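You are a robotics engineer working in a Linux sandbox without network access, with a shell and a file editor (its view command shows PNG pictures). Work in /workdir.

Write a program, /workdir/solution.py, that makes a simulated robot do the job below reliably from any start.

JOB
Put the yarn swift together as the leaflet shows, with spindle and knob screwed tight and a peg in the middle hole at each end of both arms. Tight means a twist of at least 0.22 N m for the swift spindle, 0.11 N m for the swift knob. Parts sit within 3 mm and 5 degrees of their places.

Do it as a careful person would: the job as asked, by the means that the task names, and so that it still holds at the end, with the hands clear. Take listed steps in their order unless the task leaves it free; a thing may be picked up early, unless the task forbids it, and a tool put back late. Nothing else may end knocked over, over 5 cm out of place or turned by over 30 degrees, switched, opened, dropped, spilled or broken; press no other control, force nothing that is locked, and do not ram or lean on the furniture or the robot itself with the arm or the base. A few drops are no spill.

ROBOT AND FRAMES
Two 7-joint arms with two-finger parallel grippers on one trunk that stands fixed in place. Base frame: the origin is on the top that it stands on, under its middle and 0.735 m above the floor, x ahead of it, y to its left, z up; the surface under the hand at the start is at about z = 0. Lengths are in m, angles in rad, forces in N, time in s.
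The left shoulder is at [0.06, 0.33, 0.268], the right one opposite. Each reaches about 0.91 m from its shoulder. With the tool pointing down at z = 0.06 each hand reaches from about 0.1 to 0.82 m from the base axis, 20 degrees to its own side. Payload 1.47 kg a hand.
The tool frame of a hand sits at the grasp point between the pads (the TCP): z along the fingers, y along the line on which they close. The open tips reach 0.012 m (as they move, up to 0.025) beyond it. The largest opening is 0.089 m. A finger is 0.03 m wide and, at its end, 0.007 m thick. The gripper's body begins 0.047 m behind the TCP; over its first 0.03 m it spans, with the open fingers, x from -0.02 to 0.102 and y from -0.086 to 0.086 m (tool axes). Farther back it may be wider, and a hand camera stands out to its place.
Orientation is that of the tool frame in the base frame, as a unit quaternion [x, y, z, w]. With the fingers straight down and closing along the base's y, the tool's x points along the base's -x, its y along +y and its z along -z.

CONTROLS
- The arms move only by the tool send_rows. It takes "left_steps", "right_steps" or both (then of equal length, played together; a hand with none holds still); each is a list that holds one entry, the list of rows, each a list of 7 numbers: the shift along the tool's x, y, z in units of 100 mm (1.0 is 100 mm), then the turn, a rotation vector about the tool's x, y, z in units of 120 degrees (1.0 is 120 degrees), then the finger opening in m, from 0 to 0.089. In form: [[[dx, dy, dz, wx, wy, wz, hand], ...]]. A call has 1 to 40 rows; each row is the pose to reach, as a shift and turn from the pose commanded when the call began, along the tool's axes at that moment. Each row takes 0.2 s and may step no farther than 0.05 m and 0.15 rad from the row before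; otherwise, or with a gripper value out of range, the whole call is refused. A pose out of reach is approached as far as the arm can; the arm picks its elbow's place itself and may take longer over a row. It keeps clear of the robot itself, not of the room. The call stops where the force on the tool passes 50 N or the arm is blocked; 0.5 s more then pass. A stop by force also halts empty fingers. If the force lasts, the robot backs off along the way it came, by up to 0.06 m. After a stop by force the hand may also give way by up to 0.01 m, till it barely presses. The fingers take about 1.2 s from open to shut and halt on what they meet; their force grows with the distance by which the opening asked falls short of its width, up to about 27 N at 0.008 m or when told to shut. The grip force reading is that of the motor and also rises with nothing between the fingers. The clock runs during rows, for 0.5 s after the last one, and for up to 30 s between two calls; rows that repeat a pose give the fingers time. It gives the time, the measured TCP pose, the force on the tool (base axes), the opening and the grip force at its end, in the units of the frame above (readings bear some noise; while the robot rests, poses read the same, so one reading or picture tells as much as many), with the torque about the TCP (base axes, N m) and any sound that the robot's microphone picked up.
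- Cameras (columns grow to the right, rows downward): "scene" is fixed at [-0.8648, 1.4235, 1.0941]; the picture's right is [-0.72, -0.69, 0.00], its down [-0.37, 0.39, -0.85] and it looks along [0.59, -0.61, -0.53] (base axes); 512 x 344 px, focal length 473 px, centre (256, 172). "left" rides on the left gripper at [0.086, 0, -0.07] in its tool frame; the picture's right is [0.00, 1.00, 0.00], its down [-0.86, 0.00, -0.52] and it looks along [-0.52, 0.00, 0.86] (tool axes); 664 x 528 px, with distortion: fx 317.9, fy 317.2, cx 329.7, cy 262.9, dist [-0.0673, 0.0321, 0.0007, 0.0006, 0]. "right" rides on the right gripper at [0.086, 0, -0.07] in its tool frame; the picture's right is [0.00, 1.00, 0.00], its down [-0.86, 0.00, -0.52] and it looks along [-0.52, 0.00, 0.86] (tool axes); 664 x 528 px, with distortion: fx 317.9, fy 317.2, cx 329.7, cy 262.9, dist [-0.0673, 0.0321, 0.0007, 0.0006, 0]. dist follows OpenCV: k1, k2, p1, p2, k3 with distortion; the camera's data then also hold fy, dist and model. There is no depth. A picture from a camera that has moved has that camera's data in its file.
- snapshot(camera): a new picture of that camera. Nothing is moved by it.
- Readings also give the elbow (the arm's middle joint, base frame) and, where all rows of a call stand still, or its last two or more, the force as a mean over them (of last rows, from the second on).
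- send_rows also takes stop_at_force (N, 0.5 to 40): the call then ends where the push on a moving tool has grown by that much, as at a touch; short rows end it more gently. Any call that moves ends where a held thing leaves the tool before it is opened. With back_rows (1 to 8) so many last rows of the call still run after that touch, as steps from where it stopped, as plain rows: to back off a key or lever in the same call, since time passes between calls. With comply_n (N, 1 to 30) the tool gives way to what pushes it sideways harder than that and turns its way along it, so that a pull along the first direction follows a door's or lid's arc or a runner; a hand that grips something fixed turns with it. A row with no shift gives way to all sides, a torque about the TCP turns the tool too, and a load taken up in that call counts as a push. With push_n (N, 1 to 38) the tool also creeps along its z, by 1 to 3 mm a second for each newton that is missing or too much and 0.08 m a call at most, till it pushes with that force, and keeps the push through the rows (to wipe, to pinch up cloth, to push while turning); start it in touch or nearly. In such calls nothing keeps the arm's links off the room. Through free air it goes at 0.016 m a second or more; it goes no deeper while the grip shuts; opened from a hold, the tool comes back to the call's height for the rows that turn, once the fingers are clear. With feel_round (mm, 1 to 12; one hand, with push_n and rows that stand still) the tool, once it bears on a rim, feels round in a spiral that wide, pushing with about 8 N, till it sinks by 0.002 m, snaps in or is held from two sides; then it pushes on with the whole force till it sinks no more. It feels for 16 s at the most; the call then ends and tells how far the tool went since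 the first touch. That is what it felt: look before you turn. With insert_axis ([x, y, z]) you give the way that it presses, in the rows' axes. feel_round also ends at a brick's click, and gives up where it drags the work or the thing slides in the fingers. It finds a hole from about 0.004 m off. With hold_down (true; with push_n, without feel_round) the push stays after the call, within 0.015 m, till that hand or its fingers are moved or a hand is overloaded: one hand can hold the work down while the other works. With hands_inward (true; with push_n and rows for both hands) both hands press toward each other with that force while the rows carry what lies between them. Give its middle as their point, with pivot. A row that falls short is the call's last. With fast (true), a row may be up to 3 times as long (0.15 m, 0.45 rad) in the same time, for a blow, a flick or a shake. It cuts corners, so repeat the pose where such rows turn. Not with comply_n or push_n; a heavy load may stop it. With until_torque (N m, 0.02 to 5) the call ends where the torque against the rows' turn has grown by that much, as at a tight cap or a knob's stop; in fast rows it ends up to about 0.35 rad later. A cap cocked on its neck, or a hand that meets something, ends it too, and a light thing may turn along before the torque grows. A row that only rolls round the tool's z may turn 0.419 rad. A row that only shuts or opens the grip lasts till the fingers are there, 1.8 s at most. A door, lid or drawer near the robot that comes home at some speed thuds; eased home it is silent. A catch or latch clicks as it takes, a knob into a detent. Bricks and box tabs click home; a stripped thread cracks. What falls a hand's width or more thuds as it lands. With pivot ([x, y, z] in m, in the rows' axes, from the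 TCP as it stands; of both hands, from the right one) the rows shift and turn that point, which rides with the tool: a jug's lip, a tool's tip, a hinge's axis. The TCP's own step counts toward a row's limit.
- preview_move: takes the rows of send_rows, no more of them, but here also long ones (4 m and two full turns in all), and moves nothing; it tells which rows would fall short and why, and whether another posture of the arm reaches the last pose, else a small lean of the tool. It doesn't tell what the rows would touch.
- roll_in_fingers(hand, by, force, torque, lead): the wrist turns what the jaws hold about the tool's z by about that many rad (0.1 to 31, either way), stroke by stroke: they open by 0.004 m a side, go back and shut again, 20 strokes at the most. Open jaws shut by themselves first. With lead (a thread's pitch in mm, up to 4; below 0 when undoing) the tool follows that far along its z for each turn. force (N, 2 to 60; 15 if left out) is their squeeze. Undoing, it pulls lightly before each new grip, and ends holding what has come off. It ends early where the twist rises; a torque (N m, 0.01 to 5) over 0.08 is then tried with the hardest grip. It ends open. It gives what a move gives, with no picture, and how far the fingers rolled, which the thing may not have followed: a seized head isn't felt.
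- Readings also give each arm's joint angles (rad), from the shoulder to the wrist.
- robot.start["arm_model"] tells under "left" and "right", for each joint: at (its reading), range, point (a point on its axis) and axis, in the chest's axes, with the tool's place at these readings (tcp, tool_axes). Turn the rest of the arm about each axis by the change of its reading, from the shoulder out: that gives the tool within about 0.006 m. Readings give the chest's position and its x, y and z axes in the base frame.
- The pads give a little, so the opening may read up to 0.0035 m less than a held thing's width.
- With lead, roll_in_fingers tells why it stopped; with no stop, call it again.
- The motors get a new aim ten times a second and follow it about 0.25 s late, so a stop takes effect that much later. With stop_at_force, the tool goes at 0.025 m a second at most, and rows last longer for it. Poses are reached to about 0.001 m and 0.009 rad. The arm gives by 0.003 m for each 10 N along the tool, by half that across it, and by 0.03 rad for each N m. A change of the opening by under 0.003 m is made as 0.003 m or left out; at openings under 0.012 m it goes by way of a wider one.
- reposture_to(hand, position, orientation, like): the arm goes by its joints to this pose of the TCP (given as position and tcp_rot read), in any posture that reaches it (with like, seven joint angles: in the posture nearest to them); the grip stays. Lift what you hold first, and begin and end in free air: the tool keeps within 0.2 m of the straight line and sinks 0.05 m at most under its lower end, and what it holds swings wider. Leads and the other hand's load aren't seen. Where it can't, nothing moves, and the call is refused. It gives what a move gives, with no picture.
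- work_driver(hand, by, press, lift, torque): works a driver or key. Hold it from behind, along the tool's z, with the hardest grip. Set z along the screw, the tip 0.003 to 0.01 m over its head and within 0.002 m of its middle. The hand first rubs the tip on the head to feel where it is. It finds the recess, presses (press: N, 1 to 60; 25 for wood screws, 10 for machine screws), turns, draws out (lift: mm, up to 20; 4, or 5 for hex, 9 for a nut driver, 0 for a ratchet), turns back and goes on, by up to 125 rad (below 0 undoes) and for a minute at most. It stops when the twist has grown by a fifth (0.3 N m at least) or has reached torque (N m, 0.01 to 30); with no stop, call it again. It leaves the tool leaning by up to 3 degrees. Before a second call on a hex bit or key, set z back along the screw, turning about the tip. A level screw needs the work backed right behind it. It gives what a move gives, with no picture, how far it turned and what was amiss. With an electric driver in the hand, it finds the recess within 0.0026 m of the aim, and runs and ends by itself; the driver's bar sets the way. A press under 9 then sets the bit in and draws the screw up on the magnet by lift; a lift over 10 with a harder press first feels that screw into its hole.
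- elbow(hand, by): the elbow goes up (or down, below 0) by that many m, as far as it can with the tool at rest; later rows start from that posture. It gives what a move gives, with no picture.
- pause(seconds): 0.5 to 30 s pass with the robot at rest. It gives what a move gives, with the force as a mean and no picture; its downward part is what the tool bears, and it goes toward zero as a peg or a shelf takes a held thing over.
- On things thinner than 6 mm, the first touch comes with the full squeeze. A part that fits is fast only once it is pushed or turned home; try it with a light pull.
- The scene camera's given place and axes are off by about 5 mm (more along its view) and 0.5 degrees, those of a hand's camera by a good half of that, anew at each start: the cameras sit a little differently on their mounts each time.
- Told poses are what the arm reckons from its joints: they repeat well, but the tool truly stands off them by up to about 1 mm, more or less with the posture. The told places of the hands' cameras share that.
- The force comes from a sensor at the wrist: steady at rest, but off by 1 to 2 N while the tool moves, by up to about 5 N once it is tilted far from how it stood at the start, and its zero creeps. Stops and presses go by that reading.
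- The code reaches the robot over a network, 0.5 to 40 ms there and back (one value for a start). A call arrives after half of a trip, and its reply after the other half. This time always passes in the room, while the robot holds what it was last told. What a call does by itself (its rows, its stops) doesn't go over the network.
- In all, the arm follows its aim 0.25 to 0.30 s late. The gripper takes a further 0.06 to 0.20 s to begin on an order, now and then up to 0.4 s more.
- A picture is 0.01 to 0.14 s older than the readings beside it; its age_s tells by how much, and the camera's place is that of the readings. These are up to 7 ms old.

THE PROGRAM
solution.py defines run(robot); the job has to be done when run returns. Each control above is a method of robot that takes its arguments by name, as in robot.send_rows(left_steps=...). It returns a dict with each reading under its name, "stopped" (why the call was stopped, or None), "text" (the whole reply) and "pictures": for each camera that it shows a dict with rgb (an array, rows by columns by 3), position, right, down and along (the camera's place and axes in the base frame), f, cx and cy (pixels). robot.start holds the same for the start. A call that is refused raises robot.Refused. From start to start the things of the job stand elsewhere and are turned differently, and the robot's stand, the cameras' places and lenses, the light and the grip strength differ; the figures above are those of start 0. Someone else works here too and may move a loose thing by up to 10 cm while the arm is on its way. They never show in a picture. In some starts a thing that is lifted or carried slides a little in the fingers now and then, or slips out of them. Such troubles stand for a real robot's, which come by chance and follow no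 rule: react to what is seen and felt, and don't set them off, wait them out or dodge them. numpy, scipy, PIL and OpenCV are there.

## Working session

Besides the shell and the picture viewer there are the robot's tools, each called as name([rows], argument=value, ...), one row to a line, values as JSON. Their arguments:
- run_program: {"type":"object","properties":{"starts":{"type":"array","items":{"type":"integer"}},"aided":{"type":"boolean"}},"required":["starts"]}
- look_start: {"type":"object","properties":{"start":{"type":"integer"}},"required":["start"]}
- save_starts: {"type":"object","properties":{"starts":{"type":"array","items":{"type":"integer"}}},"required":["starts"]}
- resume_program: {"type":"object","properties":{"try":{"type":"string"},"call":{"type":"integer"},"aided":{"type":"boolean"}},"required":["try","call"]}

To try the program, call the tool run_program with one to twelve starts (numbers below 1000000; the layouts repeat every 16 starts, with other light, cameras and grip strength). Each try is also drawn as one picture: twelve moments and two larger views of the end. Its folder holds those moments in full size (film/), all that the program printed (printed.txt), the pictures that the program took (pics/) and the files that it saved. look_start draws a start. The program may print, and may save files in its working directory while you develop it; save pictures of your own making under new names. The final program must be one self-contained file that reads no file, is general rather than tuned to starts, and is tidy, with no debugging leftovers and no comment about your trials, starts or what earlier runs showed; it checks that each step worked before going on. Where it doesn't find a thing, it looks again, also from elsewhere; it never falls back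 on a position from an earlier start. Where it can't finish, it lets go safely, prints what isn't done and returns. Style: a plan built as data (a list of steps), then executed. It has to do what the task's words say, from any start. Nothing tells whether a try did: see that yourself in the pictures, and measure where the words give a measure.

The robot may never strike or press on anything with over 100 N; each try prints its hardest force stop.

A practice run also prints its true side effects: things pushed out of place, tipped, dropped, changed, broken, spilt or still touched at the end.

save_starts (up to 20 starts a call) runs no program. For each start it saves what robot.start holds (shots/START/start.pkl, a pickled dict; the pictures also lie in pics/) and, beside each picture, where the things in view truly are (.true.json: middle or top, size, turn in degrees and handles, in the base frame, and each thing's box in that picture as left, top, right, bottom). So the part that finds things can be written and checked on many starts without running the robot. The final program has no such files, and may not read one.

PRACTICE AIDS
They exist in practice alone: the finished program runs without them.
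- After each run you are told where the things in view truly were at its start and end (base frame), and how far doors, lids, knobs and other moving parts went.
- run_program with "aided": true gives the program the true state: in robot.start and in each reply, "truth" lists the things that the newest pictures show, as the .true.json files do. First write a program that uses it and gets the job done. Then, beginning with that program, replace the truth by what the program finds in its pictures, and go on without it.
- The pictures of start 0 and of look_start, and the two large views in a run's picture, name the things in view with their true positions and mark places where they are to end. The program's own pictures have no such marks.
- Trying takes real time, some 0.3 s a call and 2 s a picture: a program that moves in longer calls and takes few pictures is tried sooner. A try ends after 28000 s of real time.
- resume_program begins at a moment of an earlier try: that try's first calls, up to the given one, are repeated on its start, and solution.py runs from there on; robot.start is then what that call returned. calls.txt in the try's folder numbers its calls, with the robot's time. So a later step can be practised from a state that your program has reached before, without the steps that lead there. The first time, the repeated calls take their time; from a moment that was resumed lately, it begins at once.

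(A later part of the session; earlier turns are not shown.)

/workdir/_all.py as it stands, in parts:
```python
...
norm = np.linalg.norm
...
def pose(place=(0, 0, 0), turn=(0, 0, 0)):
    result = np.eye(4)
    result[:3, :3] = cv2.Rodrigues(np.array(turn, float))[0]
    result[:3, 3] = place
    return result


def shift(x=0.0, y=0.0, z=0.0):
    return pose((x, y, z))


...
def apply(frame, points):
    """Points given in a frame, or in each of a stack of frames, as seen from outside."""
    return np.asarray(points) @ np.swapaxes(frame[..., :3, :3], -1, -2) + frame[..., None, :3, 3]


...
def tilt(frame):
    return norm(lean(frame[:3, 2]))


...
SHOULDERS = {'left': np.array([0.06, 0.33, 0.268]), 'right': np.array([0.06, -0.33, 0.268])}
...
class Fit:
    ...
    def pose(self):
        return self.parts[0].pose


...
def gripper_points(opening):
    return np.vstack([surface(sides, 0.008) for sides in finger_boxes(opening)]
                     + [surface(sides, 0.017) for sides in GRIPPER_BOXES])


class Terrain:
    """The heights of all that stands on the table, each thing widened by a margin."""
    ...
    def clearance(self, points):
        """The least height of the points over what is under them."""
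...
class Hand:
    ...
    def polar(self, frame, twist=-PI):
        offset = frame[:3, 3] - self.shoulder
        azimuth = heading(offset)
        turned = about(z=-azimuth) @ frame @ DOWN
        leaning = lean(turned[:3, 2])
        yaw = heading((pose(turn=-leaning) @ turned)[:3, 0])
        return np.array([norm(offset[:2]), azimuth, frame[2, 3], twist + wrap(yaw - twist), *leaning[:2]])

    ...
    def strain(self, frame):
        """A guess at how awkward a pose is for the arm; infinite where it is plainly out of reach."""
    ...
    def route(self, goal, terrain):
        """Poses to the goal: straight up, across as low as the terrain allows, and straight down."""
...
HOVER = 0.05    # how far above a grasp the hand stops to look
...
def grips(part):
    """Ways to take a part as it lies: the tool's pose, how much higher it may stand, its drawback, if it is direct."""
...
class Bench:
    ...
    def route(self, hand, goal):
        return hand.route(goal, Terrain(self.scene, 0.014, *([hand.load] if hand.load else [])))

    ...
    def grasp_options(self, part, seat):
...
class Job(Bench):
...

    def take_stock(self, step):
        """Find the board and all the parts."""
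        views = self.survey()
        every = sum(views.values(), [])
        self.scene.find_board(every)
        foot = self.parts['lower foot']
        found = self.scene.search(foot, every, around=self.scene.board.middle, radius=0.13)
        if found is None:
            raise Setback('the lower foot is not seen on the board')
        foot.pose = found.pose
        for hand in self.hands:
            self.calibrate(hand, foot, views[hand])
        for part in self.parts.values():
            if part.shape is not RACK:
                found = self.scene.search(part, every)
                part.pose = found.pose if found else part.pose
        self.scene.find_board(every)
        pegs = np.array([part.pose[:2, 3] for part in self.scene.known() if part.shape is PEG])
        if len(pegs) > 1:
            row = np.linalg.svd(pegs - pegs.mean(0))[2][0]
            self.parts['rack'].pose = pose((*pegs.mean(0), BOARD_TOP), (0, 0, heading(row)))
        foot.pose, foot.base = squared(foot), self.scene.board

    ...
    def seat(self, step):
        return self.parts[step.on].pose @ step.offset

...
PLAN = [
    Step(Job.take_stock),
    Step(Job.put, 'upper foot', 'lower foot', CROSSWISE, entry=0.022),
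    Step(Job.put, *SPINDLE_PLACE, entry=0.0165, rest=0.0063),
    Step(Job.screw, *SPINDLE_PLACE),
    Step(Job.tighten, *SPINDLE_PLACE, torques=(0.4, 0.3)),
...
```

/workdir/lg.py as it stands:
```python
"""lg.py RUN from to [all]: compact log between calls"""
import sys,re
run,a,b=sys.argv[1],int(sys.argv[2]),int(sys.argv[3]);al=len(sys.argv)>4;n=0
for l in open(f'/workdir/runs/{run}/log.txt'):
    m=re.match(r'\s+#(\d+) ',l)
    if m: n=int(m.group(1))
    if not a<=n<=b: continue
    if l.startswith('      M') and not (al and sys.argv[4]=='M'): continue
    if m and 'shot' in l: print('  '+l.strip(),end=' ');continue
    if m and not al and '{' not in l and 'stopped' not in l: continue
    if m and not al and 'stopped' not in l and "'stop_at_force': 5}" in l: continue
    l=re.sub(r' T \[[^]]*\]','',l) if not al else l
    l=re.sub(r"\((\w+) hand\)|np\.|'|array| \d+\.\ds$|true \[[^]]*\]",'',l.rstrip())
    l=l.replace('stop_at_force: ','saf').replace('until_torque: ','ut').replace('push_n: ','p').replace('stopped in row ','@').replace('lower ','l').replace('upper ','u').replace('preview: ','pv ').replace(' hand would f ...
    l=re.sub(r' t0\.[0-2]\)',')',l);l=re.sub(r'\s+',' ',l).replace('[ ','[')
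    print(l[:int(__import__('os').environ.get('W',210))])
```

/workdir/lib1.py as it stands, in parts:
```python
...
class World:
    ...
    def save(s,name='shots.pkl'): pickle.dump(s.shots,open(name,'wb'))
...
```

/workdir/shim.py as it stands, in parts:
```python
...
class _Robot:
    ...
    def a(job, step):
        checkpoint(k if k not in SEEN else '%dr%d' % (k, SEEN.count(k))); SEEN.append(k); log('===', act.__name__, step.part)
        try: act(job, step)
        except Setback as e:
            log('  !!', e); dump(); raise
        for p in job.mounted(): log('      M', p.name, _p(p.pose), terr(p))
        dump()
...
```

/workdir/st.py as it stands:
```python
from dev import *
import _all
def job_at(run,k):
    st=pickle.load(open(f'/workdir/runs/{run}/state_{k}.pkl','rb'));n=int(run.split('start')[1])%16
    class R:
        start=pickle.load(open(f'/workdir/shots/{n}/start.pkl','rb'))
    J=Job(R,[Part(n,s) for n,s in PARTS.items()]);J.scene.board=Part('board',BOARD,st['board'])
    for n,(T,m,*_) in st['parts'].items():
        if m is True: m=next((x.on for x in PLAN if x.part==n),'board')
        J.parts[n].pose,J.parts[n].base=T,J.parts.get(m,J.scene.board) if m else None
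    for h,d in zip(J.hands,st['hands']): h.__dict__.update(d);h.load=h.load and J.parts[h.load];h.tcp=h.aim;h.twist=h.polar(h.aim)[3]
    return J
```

View /workdir/pics/a.png

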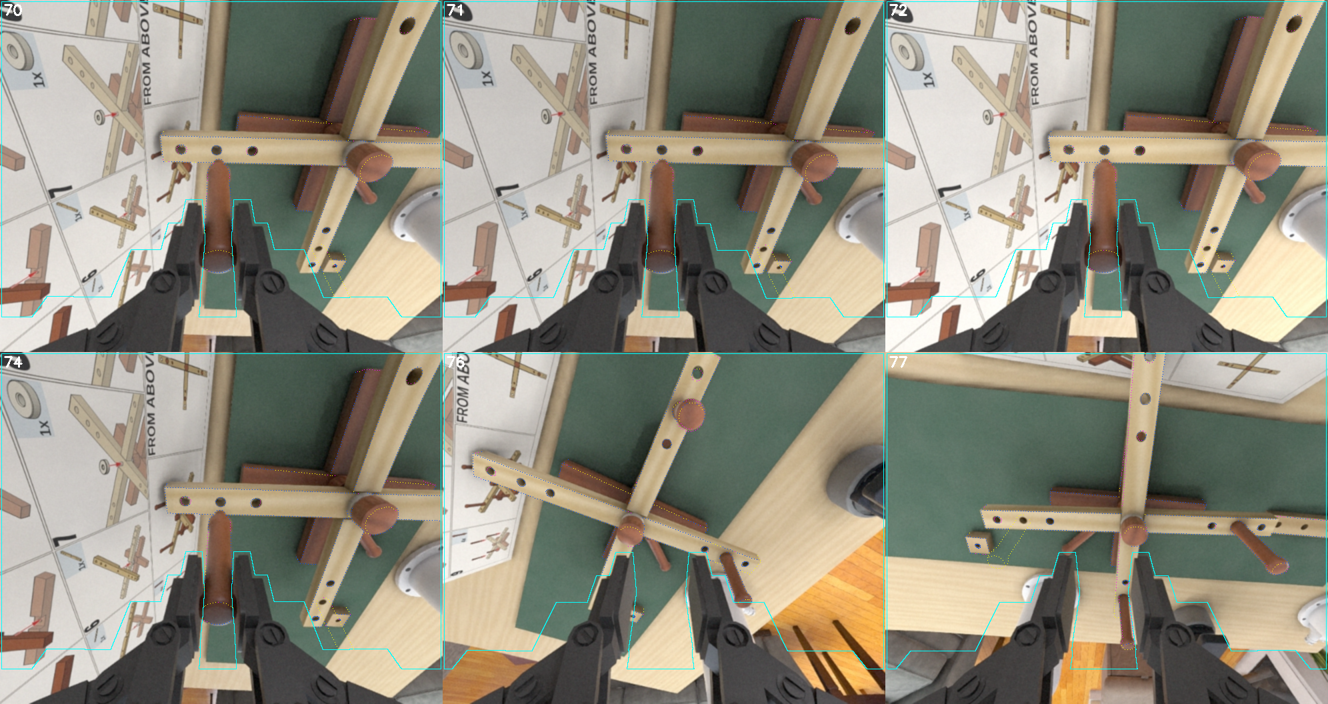

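```bash
cd /workdir && python sh.py 020_start18 60 61 62 65 66 67; python -c "
from PIL import Image
im=Image.open('/workdir/pics/a.png');im.resize((im.width*2//3,im.height*2//3)).save('/workdir/pics/a.png')"; for r in 16 18 19 20 23 24 30 31; do echo -n "$r: "; grep -E "^=== [a-z]|M lower foot" runs/020_start$r/log.txt | sed -E 's/^=== (put )?//; s/ +M lower foot \(([-0-9.]+) ([-0-9.]+) 9.0 y([-0-9.]+).*/=\1,\2,\3;/' | tr -d '\n' | sed 's/lower /l/g; s/upper /u/g; s/take_stock //' | cut -c1-520; echo; done
```

```text
16: =290.6,200.0,90.0;ufoot=289.5,200.0,90.0;spindle=292.0,200.0,92.5;screw spindle=293.0,200.0,95.9;tighten spindle=292.9,201.5,96.3;lring=293.7,200.0,96.7;larm=294.4,198.6,96.8;uarm=294.7,198.0,95.7;uringuringuringuring

18: =291.6,198.7,89.7;ufoot=291.5,199.9,90.3;spindle=290.7,199.9,90.3;screw spindle=292.8,199.6,90.1;tighten spindle=292.7,200.0,90.1;lring=293.2,199.8,89.4;larm=295.6,197.9,89.4;uarm=295.8,196.4,89.4;uring=296.3,196.4,89.1;knob=298.1,196.2,87.6;screw knob=299.1,196.2,90.8;tighten knob=299.1,196.1,90.8;peg 1=299.7,195.4,89.9;peg 2=301.9,196.3,90.4;peg 3=300.9,195.7,90.7;peg 4peg 4peg 4peg 4

19: =340.6,-49.4,90.0;ufoot=339.9,-49.7,90.1;spindle=339.9,-50.0,90.1;screw spindle=339.2,-50.4,92.8;tighten spindle=340.0,-49.9,92.9;lring=339.1,-49.2,92.6;larm=339.8,-49.1,92.7;uarm=340.0,-49.1,92.5;uring=339.7,-49.1,92.7;knob=338.6,-48.9,91.9;screw knob=338.8,-49.2,91.2;tighten knob=338.6,-49.8,91.1;peg 1=339.1,-49.3,91.0;peg 2=339.5,-49.3,91.0;peg 3=339.2,-49.2,91.2;peg 4peg 4peg 4peg 4

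20: =340.9,50.2,90.0;ufoot=340.3,50.7,90.2;spindlespindle=341.1,49.3,89.9;screw spindle=340.2,50.3,91.5;tighten spindle=340.9,48.8,91.0;lring=339.9,50.8,91.0;larm=341.0,51.4,91.1;uarm=341.9,49.0,89.9;uring=341.6,50.5,91.4;knob=341.0,51.1,90.4;screw knob=342.3,50.0,90.7;tighten knob=342.7,49.7,89.2;peg 1=343.2,50.4,89.9;peg 2=343.4,49.0,90.6;peg 3=343.3,49.0,90.4;peg 4peg 4peg 4peg 4

23: =290.0,50.1,90.0;ufoot=290.0,50.3,89.8;spindlespindlespindle=293.8,48.7,93.1;screw spindle=293.7,50.1,95.1;tighten spindle=295.6,50.4,95.3;lring=296.0,51.3,94.0;larm=296.2,50.4,94.9;uarm=298.2,50.9,94.6;uringuringuringuring

24: =340.3,99.9,90.0;ufoot=339.9,99.8,90.0;spindlespindlespindlespindle=356.3,98.5,106.7;screw spindle=355.3,97.4,107.6;tighten spindle=355.1,96.6,107.9;lring=355.2,96.7,107.6;larm=355.3,96.9,107.6;uarm=355.6,96.4,107.2;uring=356.6,96.0,110.1;knob=356.8,95.5,110.6;screw knob=357.4,94.9,106.9;tighten knob=357.4,94.7,104.9;peg 1=358.0,94.8,107.0;peg 2=357.2,95.2,107.0;peg 3peg 3peg 3=357.0,94.9,107.0;peg 4=357.7,94.3,107.0;square_arms =358.4,95.3,106.7;

30: =340.5,149.9,89.9;ufoot=340.2,149.7,89.8;spindlespindle=338.5,149.6,90.1;screw spindle=340.0,149.0,90.4;tighten spindle=338.9,149.8,90.8;lring=339.4,149.4,89.9;larm=340.1,147.8,89.6;uarm=339.9,146.9,89.4;uring=339.8,147.2,89.4;knob=338.0,149.0,89.3;screw knob=338.8,148.8,89.3;tighten knob=339.1,148.9,89.0;peg 1=339.2,148.8,88.8;peg 2=340.0,148.4,88.8;peg 3=338.5,149.7,89.2;peg 4=339.7,148.9,88.7;square_arms =339.7,148.5,88.7;

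31: =340.0,-50.2,89.9;ufoot=340.0,-50.7,89.9;spindle=338.7,-50.4,89.9;screw spindle=338.6,-52.7,91.3;tighten spindle=338.5,-52.7,91.0;lring=338.1,-52.1,90.6;larm=338.3,-51.2,90.7;uarm=337.6,-49.7,90.2;uringuringuringuring
```

View /workdir/pics/a.png

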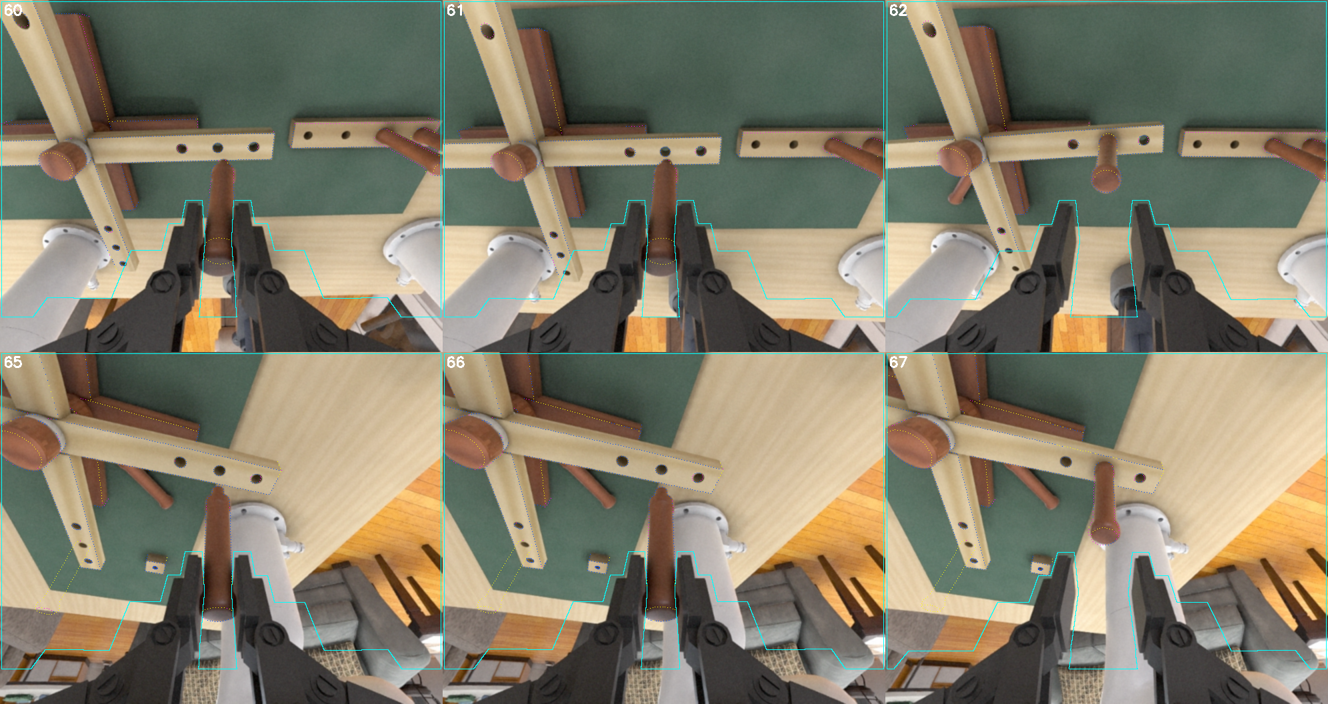

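```bash
cd /workdir && s() { a=$(grep -E "=== STEP $2 " runs/020_start$1/log.txt | awk '{print $5}'); W=170 python lg.py 020_start$1 $a $((a+$3)); }; echo 16; s 16 8 40 | tail -n +5| grep -v "^ pv" | cut -c1-170 | head -16; for x in "23 8" "31 8" "29 1" "20 2"; do set -- $x; echo "-- $1"; s $1 $2 14 | tail -n +3 | sed -E 's/[0-9]+(\.[0-9]+)?/N/g' | cut -c1-150 | sort | uniq -c | sort -rn | head -5; done
```

```text
16
 choose_grasp (uring, left, [0.195, 1.392, 0.026, -3.225, 0.0, 0.0], 0.048, True_)
  #251 shot 45 left  locate (uring, q0.98, (94.3 521.5 0.0 y-0.3), err [0.3 0.5 0. ] y94 t0)
 choose_grasp (uring, left, [0.192, 1.395, 0.029, -3.227, 0.021, 0.249], 0.048, False)
  #277 shot 46 left  locate (uring, q1.00, (94.3 521.5 0.0 y-0.0), err [0.3 0.5 0. ] y94 t0)
 choose_grasp (uring, left, [0.195, 1.394, 0.026, -3.226, 0.0, 0.0], 0.048, True_)
  #280 shot 47 left  locate (uring, q0.99, (94.2 521.5 -0.0 y-2.8), err [0.2 0.5 -0. ] y94 t0)
 choose_grasp (uring, left, [0.192, 1.395, 0.029, -3.227, 0.021, 0.249], 0.048, False)
-- 23
      3  pv left row N, N, N (row N: the arm would meet the robots body; short by N m and N rad; no clear posture reaches the last pose from here)
      2  pv left row N, N, N (row N: the arm would meet the robots body; short by N m and N rad; no clear posture reaches the last pose from here; i
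      1 === put uring
      1 === STEP N call N
      1  pv right row N, N (row N: the arm would meet the robots body; short by N m and N rad; no clear posture reaches the last pose from here)
-- 31
      2 === put uring
      2  pv left row N, N, N, N, N (row N: the arm would meet the robots body; short by N m and N rad; another posture of the arm reaches the las
      2  !! no hand has a free way to the uring
      2  ! choose_grasp no hand has a free way to the uring
      1 === STEP NrN call N
-- 29
      4 === put ufoot
      4  !! no hand has a free way to the ufoot
      4  ! choose_grasp no hand has a free way to the ufoot
      3 === STEP NrN call N
      3  search (peg N, (qN, (N -N N y-N), err [-N -N -N] y-N tN))
-- 20
      2  choose_grasp (spindle, right, [N, N, N, -N, -N, -N], N, True_)
      1 === put spindle
      1 === STEP N call N
      1  !! no hand has a free way to the place of the spindle
      1   #N shot N right  locate (spindle, qN, (N N N yN tN), err [N. N N] y-N tN)
```

```bash
cd /workdir && a=$(grep -E "=== STEP 8 " runs/020_start16/log.txt | awk '{print $5}'); W=230 python lg.py 020_start16 251 258 | grep "^ pv" | cut -c1-230 | head -4; for r in 23 31; do a=$(grep -E "=== STEP 8 " runs/020_start$r/log.txt | awk '{print $5}'); W=230 python lg.py 020_start$r $a $((a+8)) | grep "^ pv" | cut -c1-200 | head -8; done; cat > t19.py <<'E'
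from st import *
def opts(run,k,name,n=12):
    J=job_at(run,k);p=J.parts[name];st=next(s for s in PLAN if s.part==name)
    O=sorted(J.grasp_options(p,J.seat(st)),key=lambda o:o[0]);print(run,name,p.pose[:3,3],len(O))
    for c,h,tcp,_,op,d,_ in O[:n]:
        try: r=J.route(h,shift(z=HOVER)@tcp);r='zmax %.3f'%max(x[2,3] for x in r)
        except Setback as e: r=str(e)
        pts=apply(tcp,[(0,0,-.09),(0,0,-.3)]);print('  %.2f'%c,h.side,h.polar(tcp),op,d,r,'palm %.3f wrist %.3f'%tuple(norm((pts-SHOULDERS['left'])[:,:2],axis=1)))
    return J
if __name__=='__main__':
    opts('020_start23',8,'upper ring');opts('020_start31',8,'upper ring');opts('020_start29',1,'upper foot');opts('020_start16',8,'upper ring',5)
E
python t19.py
```

```text
 pv left row 3 (row 3: the arm would meet the robots body; short by 0.047 m and 0.0 rad; another posture of the arm reaches the last pose)
 pv left row 5 (row 5: the arm would meet the robots body; short by 0.049 m and 0.0 rad; another posture of the arm reaches the last pose)
 pv left row 5 (row 5: the arm would meet the robots body; short by 0.049 m and 0.0 rad; another posture of the arm reaches the last pose)
 pv left row 11 (row 11: the arm would meet the robots body; short by 0.049 m and 0.0 rad; another posture of the arm reaches the last pose)
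 pv left row 17 (row 17: the arm would meet the robots body; short by 0.036 m and 0.0 rad; no clear posture reaches the last pose from here; it does w
 pv left row 15, 16, 17 (row 15: the arm would meet the robots body; short by 0.006 m and 0.0 rad; no clear posture reaches the last pose from here; i
 pv left row 15, 16, 17 (row 15: the arm would meet the robots body; short by 0.01 m and 0.0 rad; no clear posture reaches the last pose from here)
 pv left row 16, 17, 18 (row 16: the arm would meet the robots body; short by 0.004 m and 0.0 rad; another posture of the arm reaches the last pose)
 pv left row 16, 17, 18 (row 16: the arm would meet the robots body; short by 0.009 m and 0.0 rad; no clear posture reaches the last pose from here; i
 pv left row 18, 19, 20 (row 18: the arm would meet the robots body; short by 0.016 m and 0.0 rad; no clear posture reaches the last pose from here)
 pv left row 20, 21, 22 (row 20: the arm would meet the robots body; short by 0.021 m and 0.0 rad; no clear posture reaches the last pose from here)
 pv left row 21, 22, 23, 24, 25 (row 21: the arm would meet the robots body; short by 0.016 m and 0.07 rad; another posture of the arm reaches the las
020_start23 upper ring [0.1585 0.3339 0.009 ] 10
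  5.79 left [ 0.104   0.0371  0.0377 -3.1787  0.0093  0.2498] 0.048 False zmax 0.143 palm 0.126 wrist 0.178
  5.90 left [ 0.1002  0.0385  0.0387 -3.1801  0.0162  0.4197] 0.048 False zmax 0.143 palm 0.137 wrist 0.223
  5.95 left [ 0.1002  0.0429  0.0387 -2.9227 -0.0912  0.41  ] 0.048 False zmax 0.143 palm 0.136 wrist 0.221
  5.96 left [ 0.1032  0.0374  0.039  -3.179   0.0206  0.5496] 0.048 False zmax 0.143 palm 0.150 wrist 0.260
  6.01 left [ 0.1031  0.0492  0.039  -2.929  -0.116   0.5376] 0.048 False zmax 0.143 palm 0.149 wrist 0.259
  6.09 left [ 0.1027  0.0604  0.039  -2.6784 -0.2457  0.492 ] 0.048 False zmax 0.143 palm 0.146 wrist 0.253
  6.20 left [ 0.1021  0.0703  0.039  -2.4265 -0.3606  0.4153] 0.048 False zmax 0.143 palm 0.141 wrist 0.243
  6.55 right [ 0.6719  1.4155  0.0377 -4.5571  0.247   0.0387] 0.048 False zmax 0.321 palm 0.126 wrist 0.178
  6.76 right [ 0.6714  1.4211  0.0387 -4.5626  0.4153  0.0627] 0.048 False zmax 0.322 palm 0.137 wrist 0.223
  6.91 right [ 0.6718  1.4166  0.039  -4.5582  0.5435  0.0845] 0.048 False zmax 0.323 palm 0.150 wrist 0.260
020_start31 upper ring [ 0.0591  0.2486 -0.    ] 5
  6.13 left [ 0.0861 -1.5814  0.03   -3.131  -0.0058  0.55  ] 0.048 False zmax 0.330 palm 0.133 wrist 0.243
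  6.18 left [ 0.0859 -1.5955  0.03   -3.3787  0.1292  0.5346] 0.048 False the left hand has no clear way palm 0.132 wrist 0.241
  6.19 left [ 0.0859 -1.5673  0.03   -2.8833 -0.1405  0.5318] 0.048 False the left hand has no clear way palm 0.132 wrist 0.241
  6.35 right [ 0.5741  1.5745  0.03   -0.2655 -0.1443 -0.5307] 0.048 False the right hand has no clear way palm 0.132 wrist 0.241
  6.36 right [ 0.5741  1.5703  0.03   -6.0209  0.1426 -0.5312] 0.048 False the right hand has no clear way palm 0.132 wrist 0.241
020_start29 upper foot [0.133  0.0688 0.0055] 0
020_start16 upper ring [ 0.0947  0.5219 -0.    ] 180
  1.03 left [ 0.195   1.3922  0.026  -3.2248  0.      0.    ] 0.048 True zmax 0.143 palm 0.195 wrist 0.195
  1.03 left [ 0.195   1.3922  0.026  -2.963   0.      0.    ] 0.048 True zmax 0.143 palm 0.195 wrist 0.195
  1.03 left [ 0.195   1.3922  0.026  -3.4866  0.      0.    ] 0.048 True zmax 0.143 palm 0.195 wrist 0.195
  1.03 left [ 0.195   1.3922  0.026  -2.7012  0.      0.    ] 0.048 True zmax 0.143 palm 0.195 wrist 0.195
  1.04 left [ 0.195   1.3922  0.026  -3.7484  0.      0.    ] 0.048 True zmax 0.143 palm 0.195 wrist 0.195
```

```bash
cd /workdir && cat x19.py; cat > t20.py <<'E'
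from st import *
J=job_at('020_start29',1);p=J.parts['upper foot'];print(p.pose,np.degrees(tilt(p.pose)))
T=Terrain(J.scene,0.003,p)
for tcp,spare,dr,d in grips(p):
    print(tcp[:3,3],[round(T.clearance(apply(tcp,gripper_points(o))),4) for o in (0.05,0.041,0.032)],[round(h.strain(tcp),2) for h in J.hands],d)
J=job_at('020_start20','2r1');h=[h for h in J.hands if h.grip is not None][-1];print(h.side,h.grip)
E
python t20.py; grep -A14 "=== put spindle" runs/020_start20/log.txt | head -22 | cut -c1-200 | grep -v "#"
```

```text
def experiment(J):
    R = J.left.robot._r
    J.scene.board = Part('board', BOARD, pose((0.34, -0.05, 0), (0, 0, -PI / 2)))
    for h in J.hands: J.park(h)
    out = []; t0 = time.time()
    for x, y in ((0.059, 0.249), (0.127, 0.239), (0.199, 0.237), (0.156, 0.381), (0.112, 0.441), (0.21, 0.286)):
        for h in J.hands:
            for yaw in np.arange(12) * PI / 6:
                for pitch in (0, -0.25, 0.25, -0.45, 0.45, -0.65, 0.65):
                    tcp = pose((x, y, 0.004)) @ tool(yaw, pitch) @ shift(0, 0, 0.003 - TIP)
                    wrist = apply(tcp, [(0, 0, -0.3)])[0]
                    if norm((wrist - J.left.shoulder)[:2]) < 0.13 or norm(wrist - h.shoulder) > 0.76: continue
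                    start, end = h.polar(h.aim, h.twist), h.polar(tcp)
                    mid = end.copy(); mid[0] = max(mid[0], 0.3); mid[2] = 0.2
                    if h is J.right: mid = h.polar(shift(0.12, -0.05, 0.1) @ tcp, end[3])
                    up = end.copy(); up[2] += 0.05
                    poses = h.arc(start, mid)[::-4][::-1] + h.arc(mid, up)[::-2][::-1] + [tcp]
                    t1 = time.time()
                    try: text = R.preview_move(**h.rows(poses, 0.048))['text']
                    except R.Refused as e: text = 'refused ' + str(e)
                    out.append((x, y, h.side, yaw, pitch, end, wrist, len(poses), text, time.time() - t1))
                    pickle.dump(out, open('pv.pkl', 'wb'))
                    if time.time() - t0 > 1500: return
[[ 0.1799 -0.9681 -0.1744  0.133 ]
 [ 0.9828  0.1844 -0.0101  0.0688]
 [ 0.042  -0.1696  0.9846  0.0055]
 [ 0.      0.      0.      1.    ]] 10.061807289152124
[0.1349 0.1059 0.0346] [np.float64(-0.4319), np.float64(-0.4319), np.float64(-0.4319)] [np.float64(0.2), inf] False
[0.138  0.1226 0.0353] [np.float64(-0.4036), np.float64(-0.4036), np.float64(-0.4036)] [np.float64(0.37), inf] False
[0.1281 0.0685 0.033 ] [np.float64(-0.4335), np.float64(-0.4335), np.float64(-0.4335)] [np.float64(0.0), inf] False
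[0.1213 0.0312 0.0314] [np.float64(-0.4496), np.float64(-0.4498), np.float64(-0.4499)] [np.float64(0.15), np.float64(0.0)] False
[0.1182 0.0145 0.0307] [np.float64(-0.4654), np.float64(-0.4578), np.float64(-0.4506)] [np.float64(0.15), np.float64(0.0)] False
[0.1281 0.0685 0.033 ] [np.float64(-0.3611), np.float64(-0.3611), np.float64(-0.3611)] [np.float64(0.15), np.float64(0.0)] False
right [[ 0.1203 -0.0042  0.9927 -0.012 ]
 [ 0.0153 -0.9999 -0.006   0.0001]
 [ 0.9926  0.0159 -0.1203  0.0149]
 [ 0.      0.      0.      1.    ]]
=== put spindle
    choose_grasp ('spindle', 'right', [0.53, 1.29, 0.04, -1.185, -0.111, -0.045], 0.052, np.True_) 0.2s
    locate ('spindle', 'q0.99', '(221.2 176.6 26.1 y95.5 t90.0)', 'err [1.  0.1 0.1] true [0.194, 0.174, 0.026] y-84 t90') 0.2s
    choose_grasp ('spindle', 'right', [0.526, 1.287, 0.04, -1.193, -0.112, -0.044], 0.052, np.True_) 0.0s
    close_on ('spindle', 'sh0.99', '(221.0 176.6 26.5 y96.4 t90.0)', 'err [ 0.8 -1.   0.5] true [0.194, 0.175, 0.026] y-85 t90', 'grip', '(-12.0 0.1 14.9 y7.2 t96.9)') 0.1s
--
=== put spindle
    choose_grasp ('spindle', 'right', [0.503, 1.154, 0.04, -1.058, -0.218, -0.123], 0.052, np.True_) 0.2s
```

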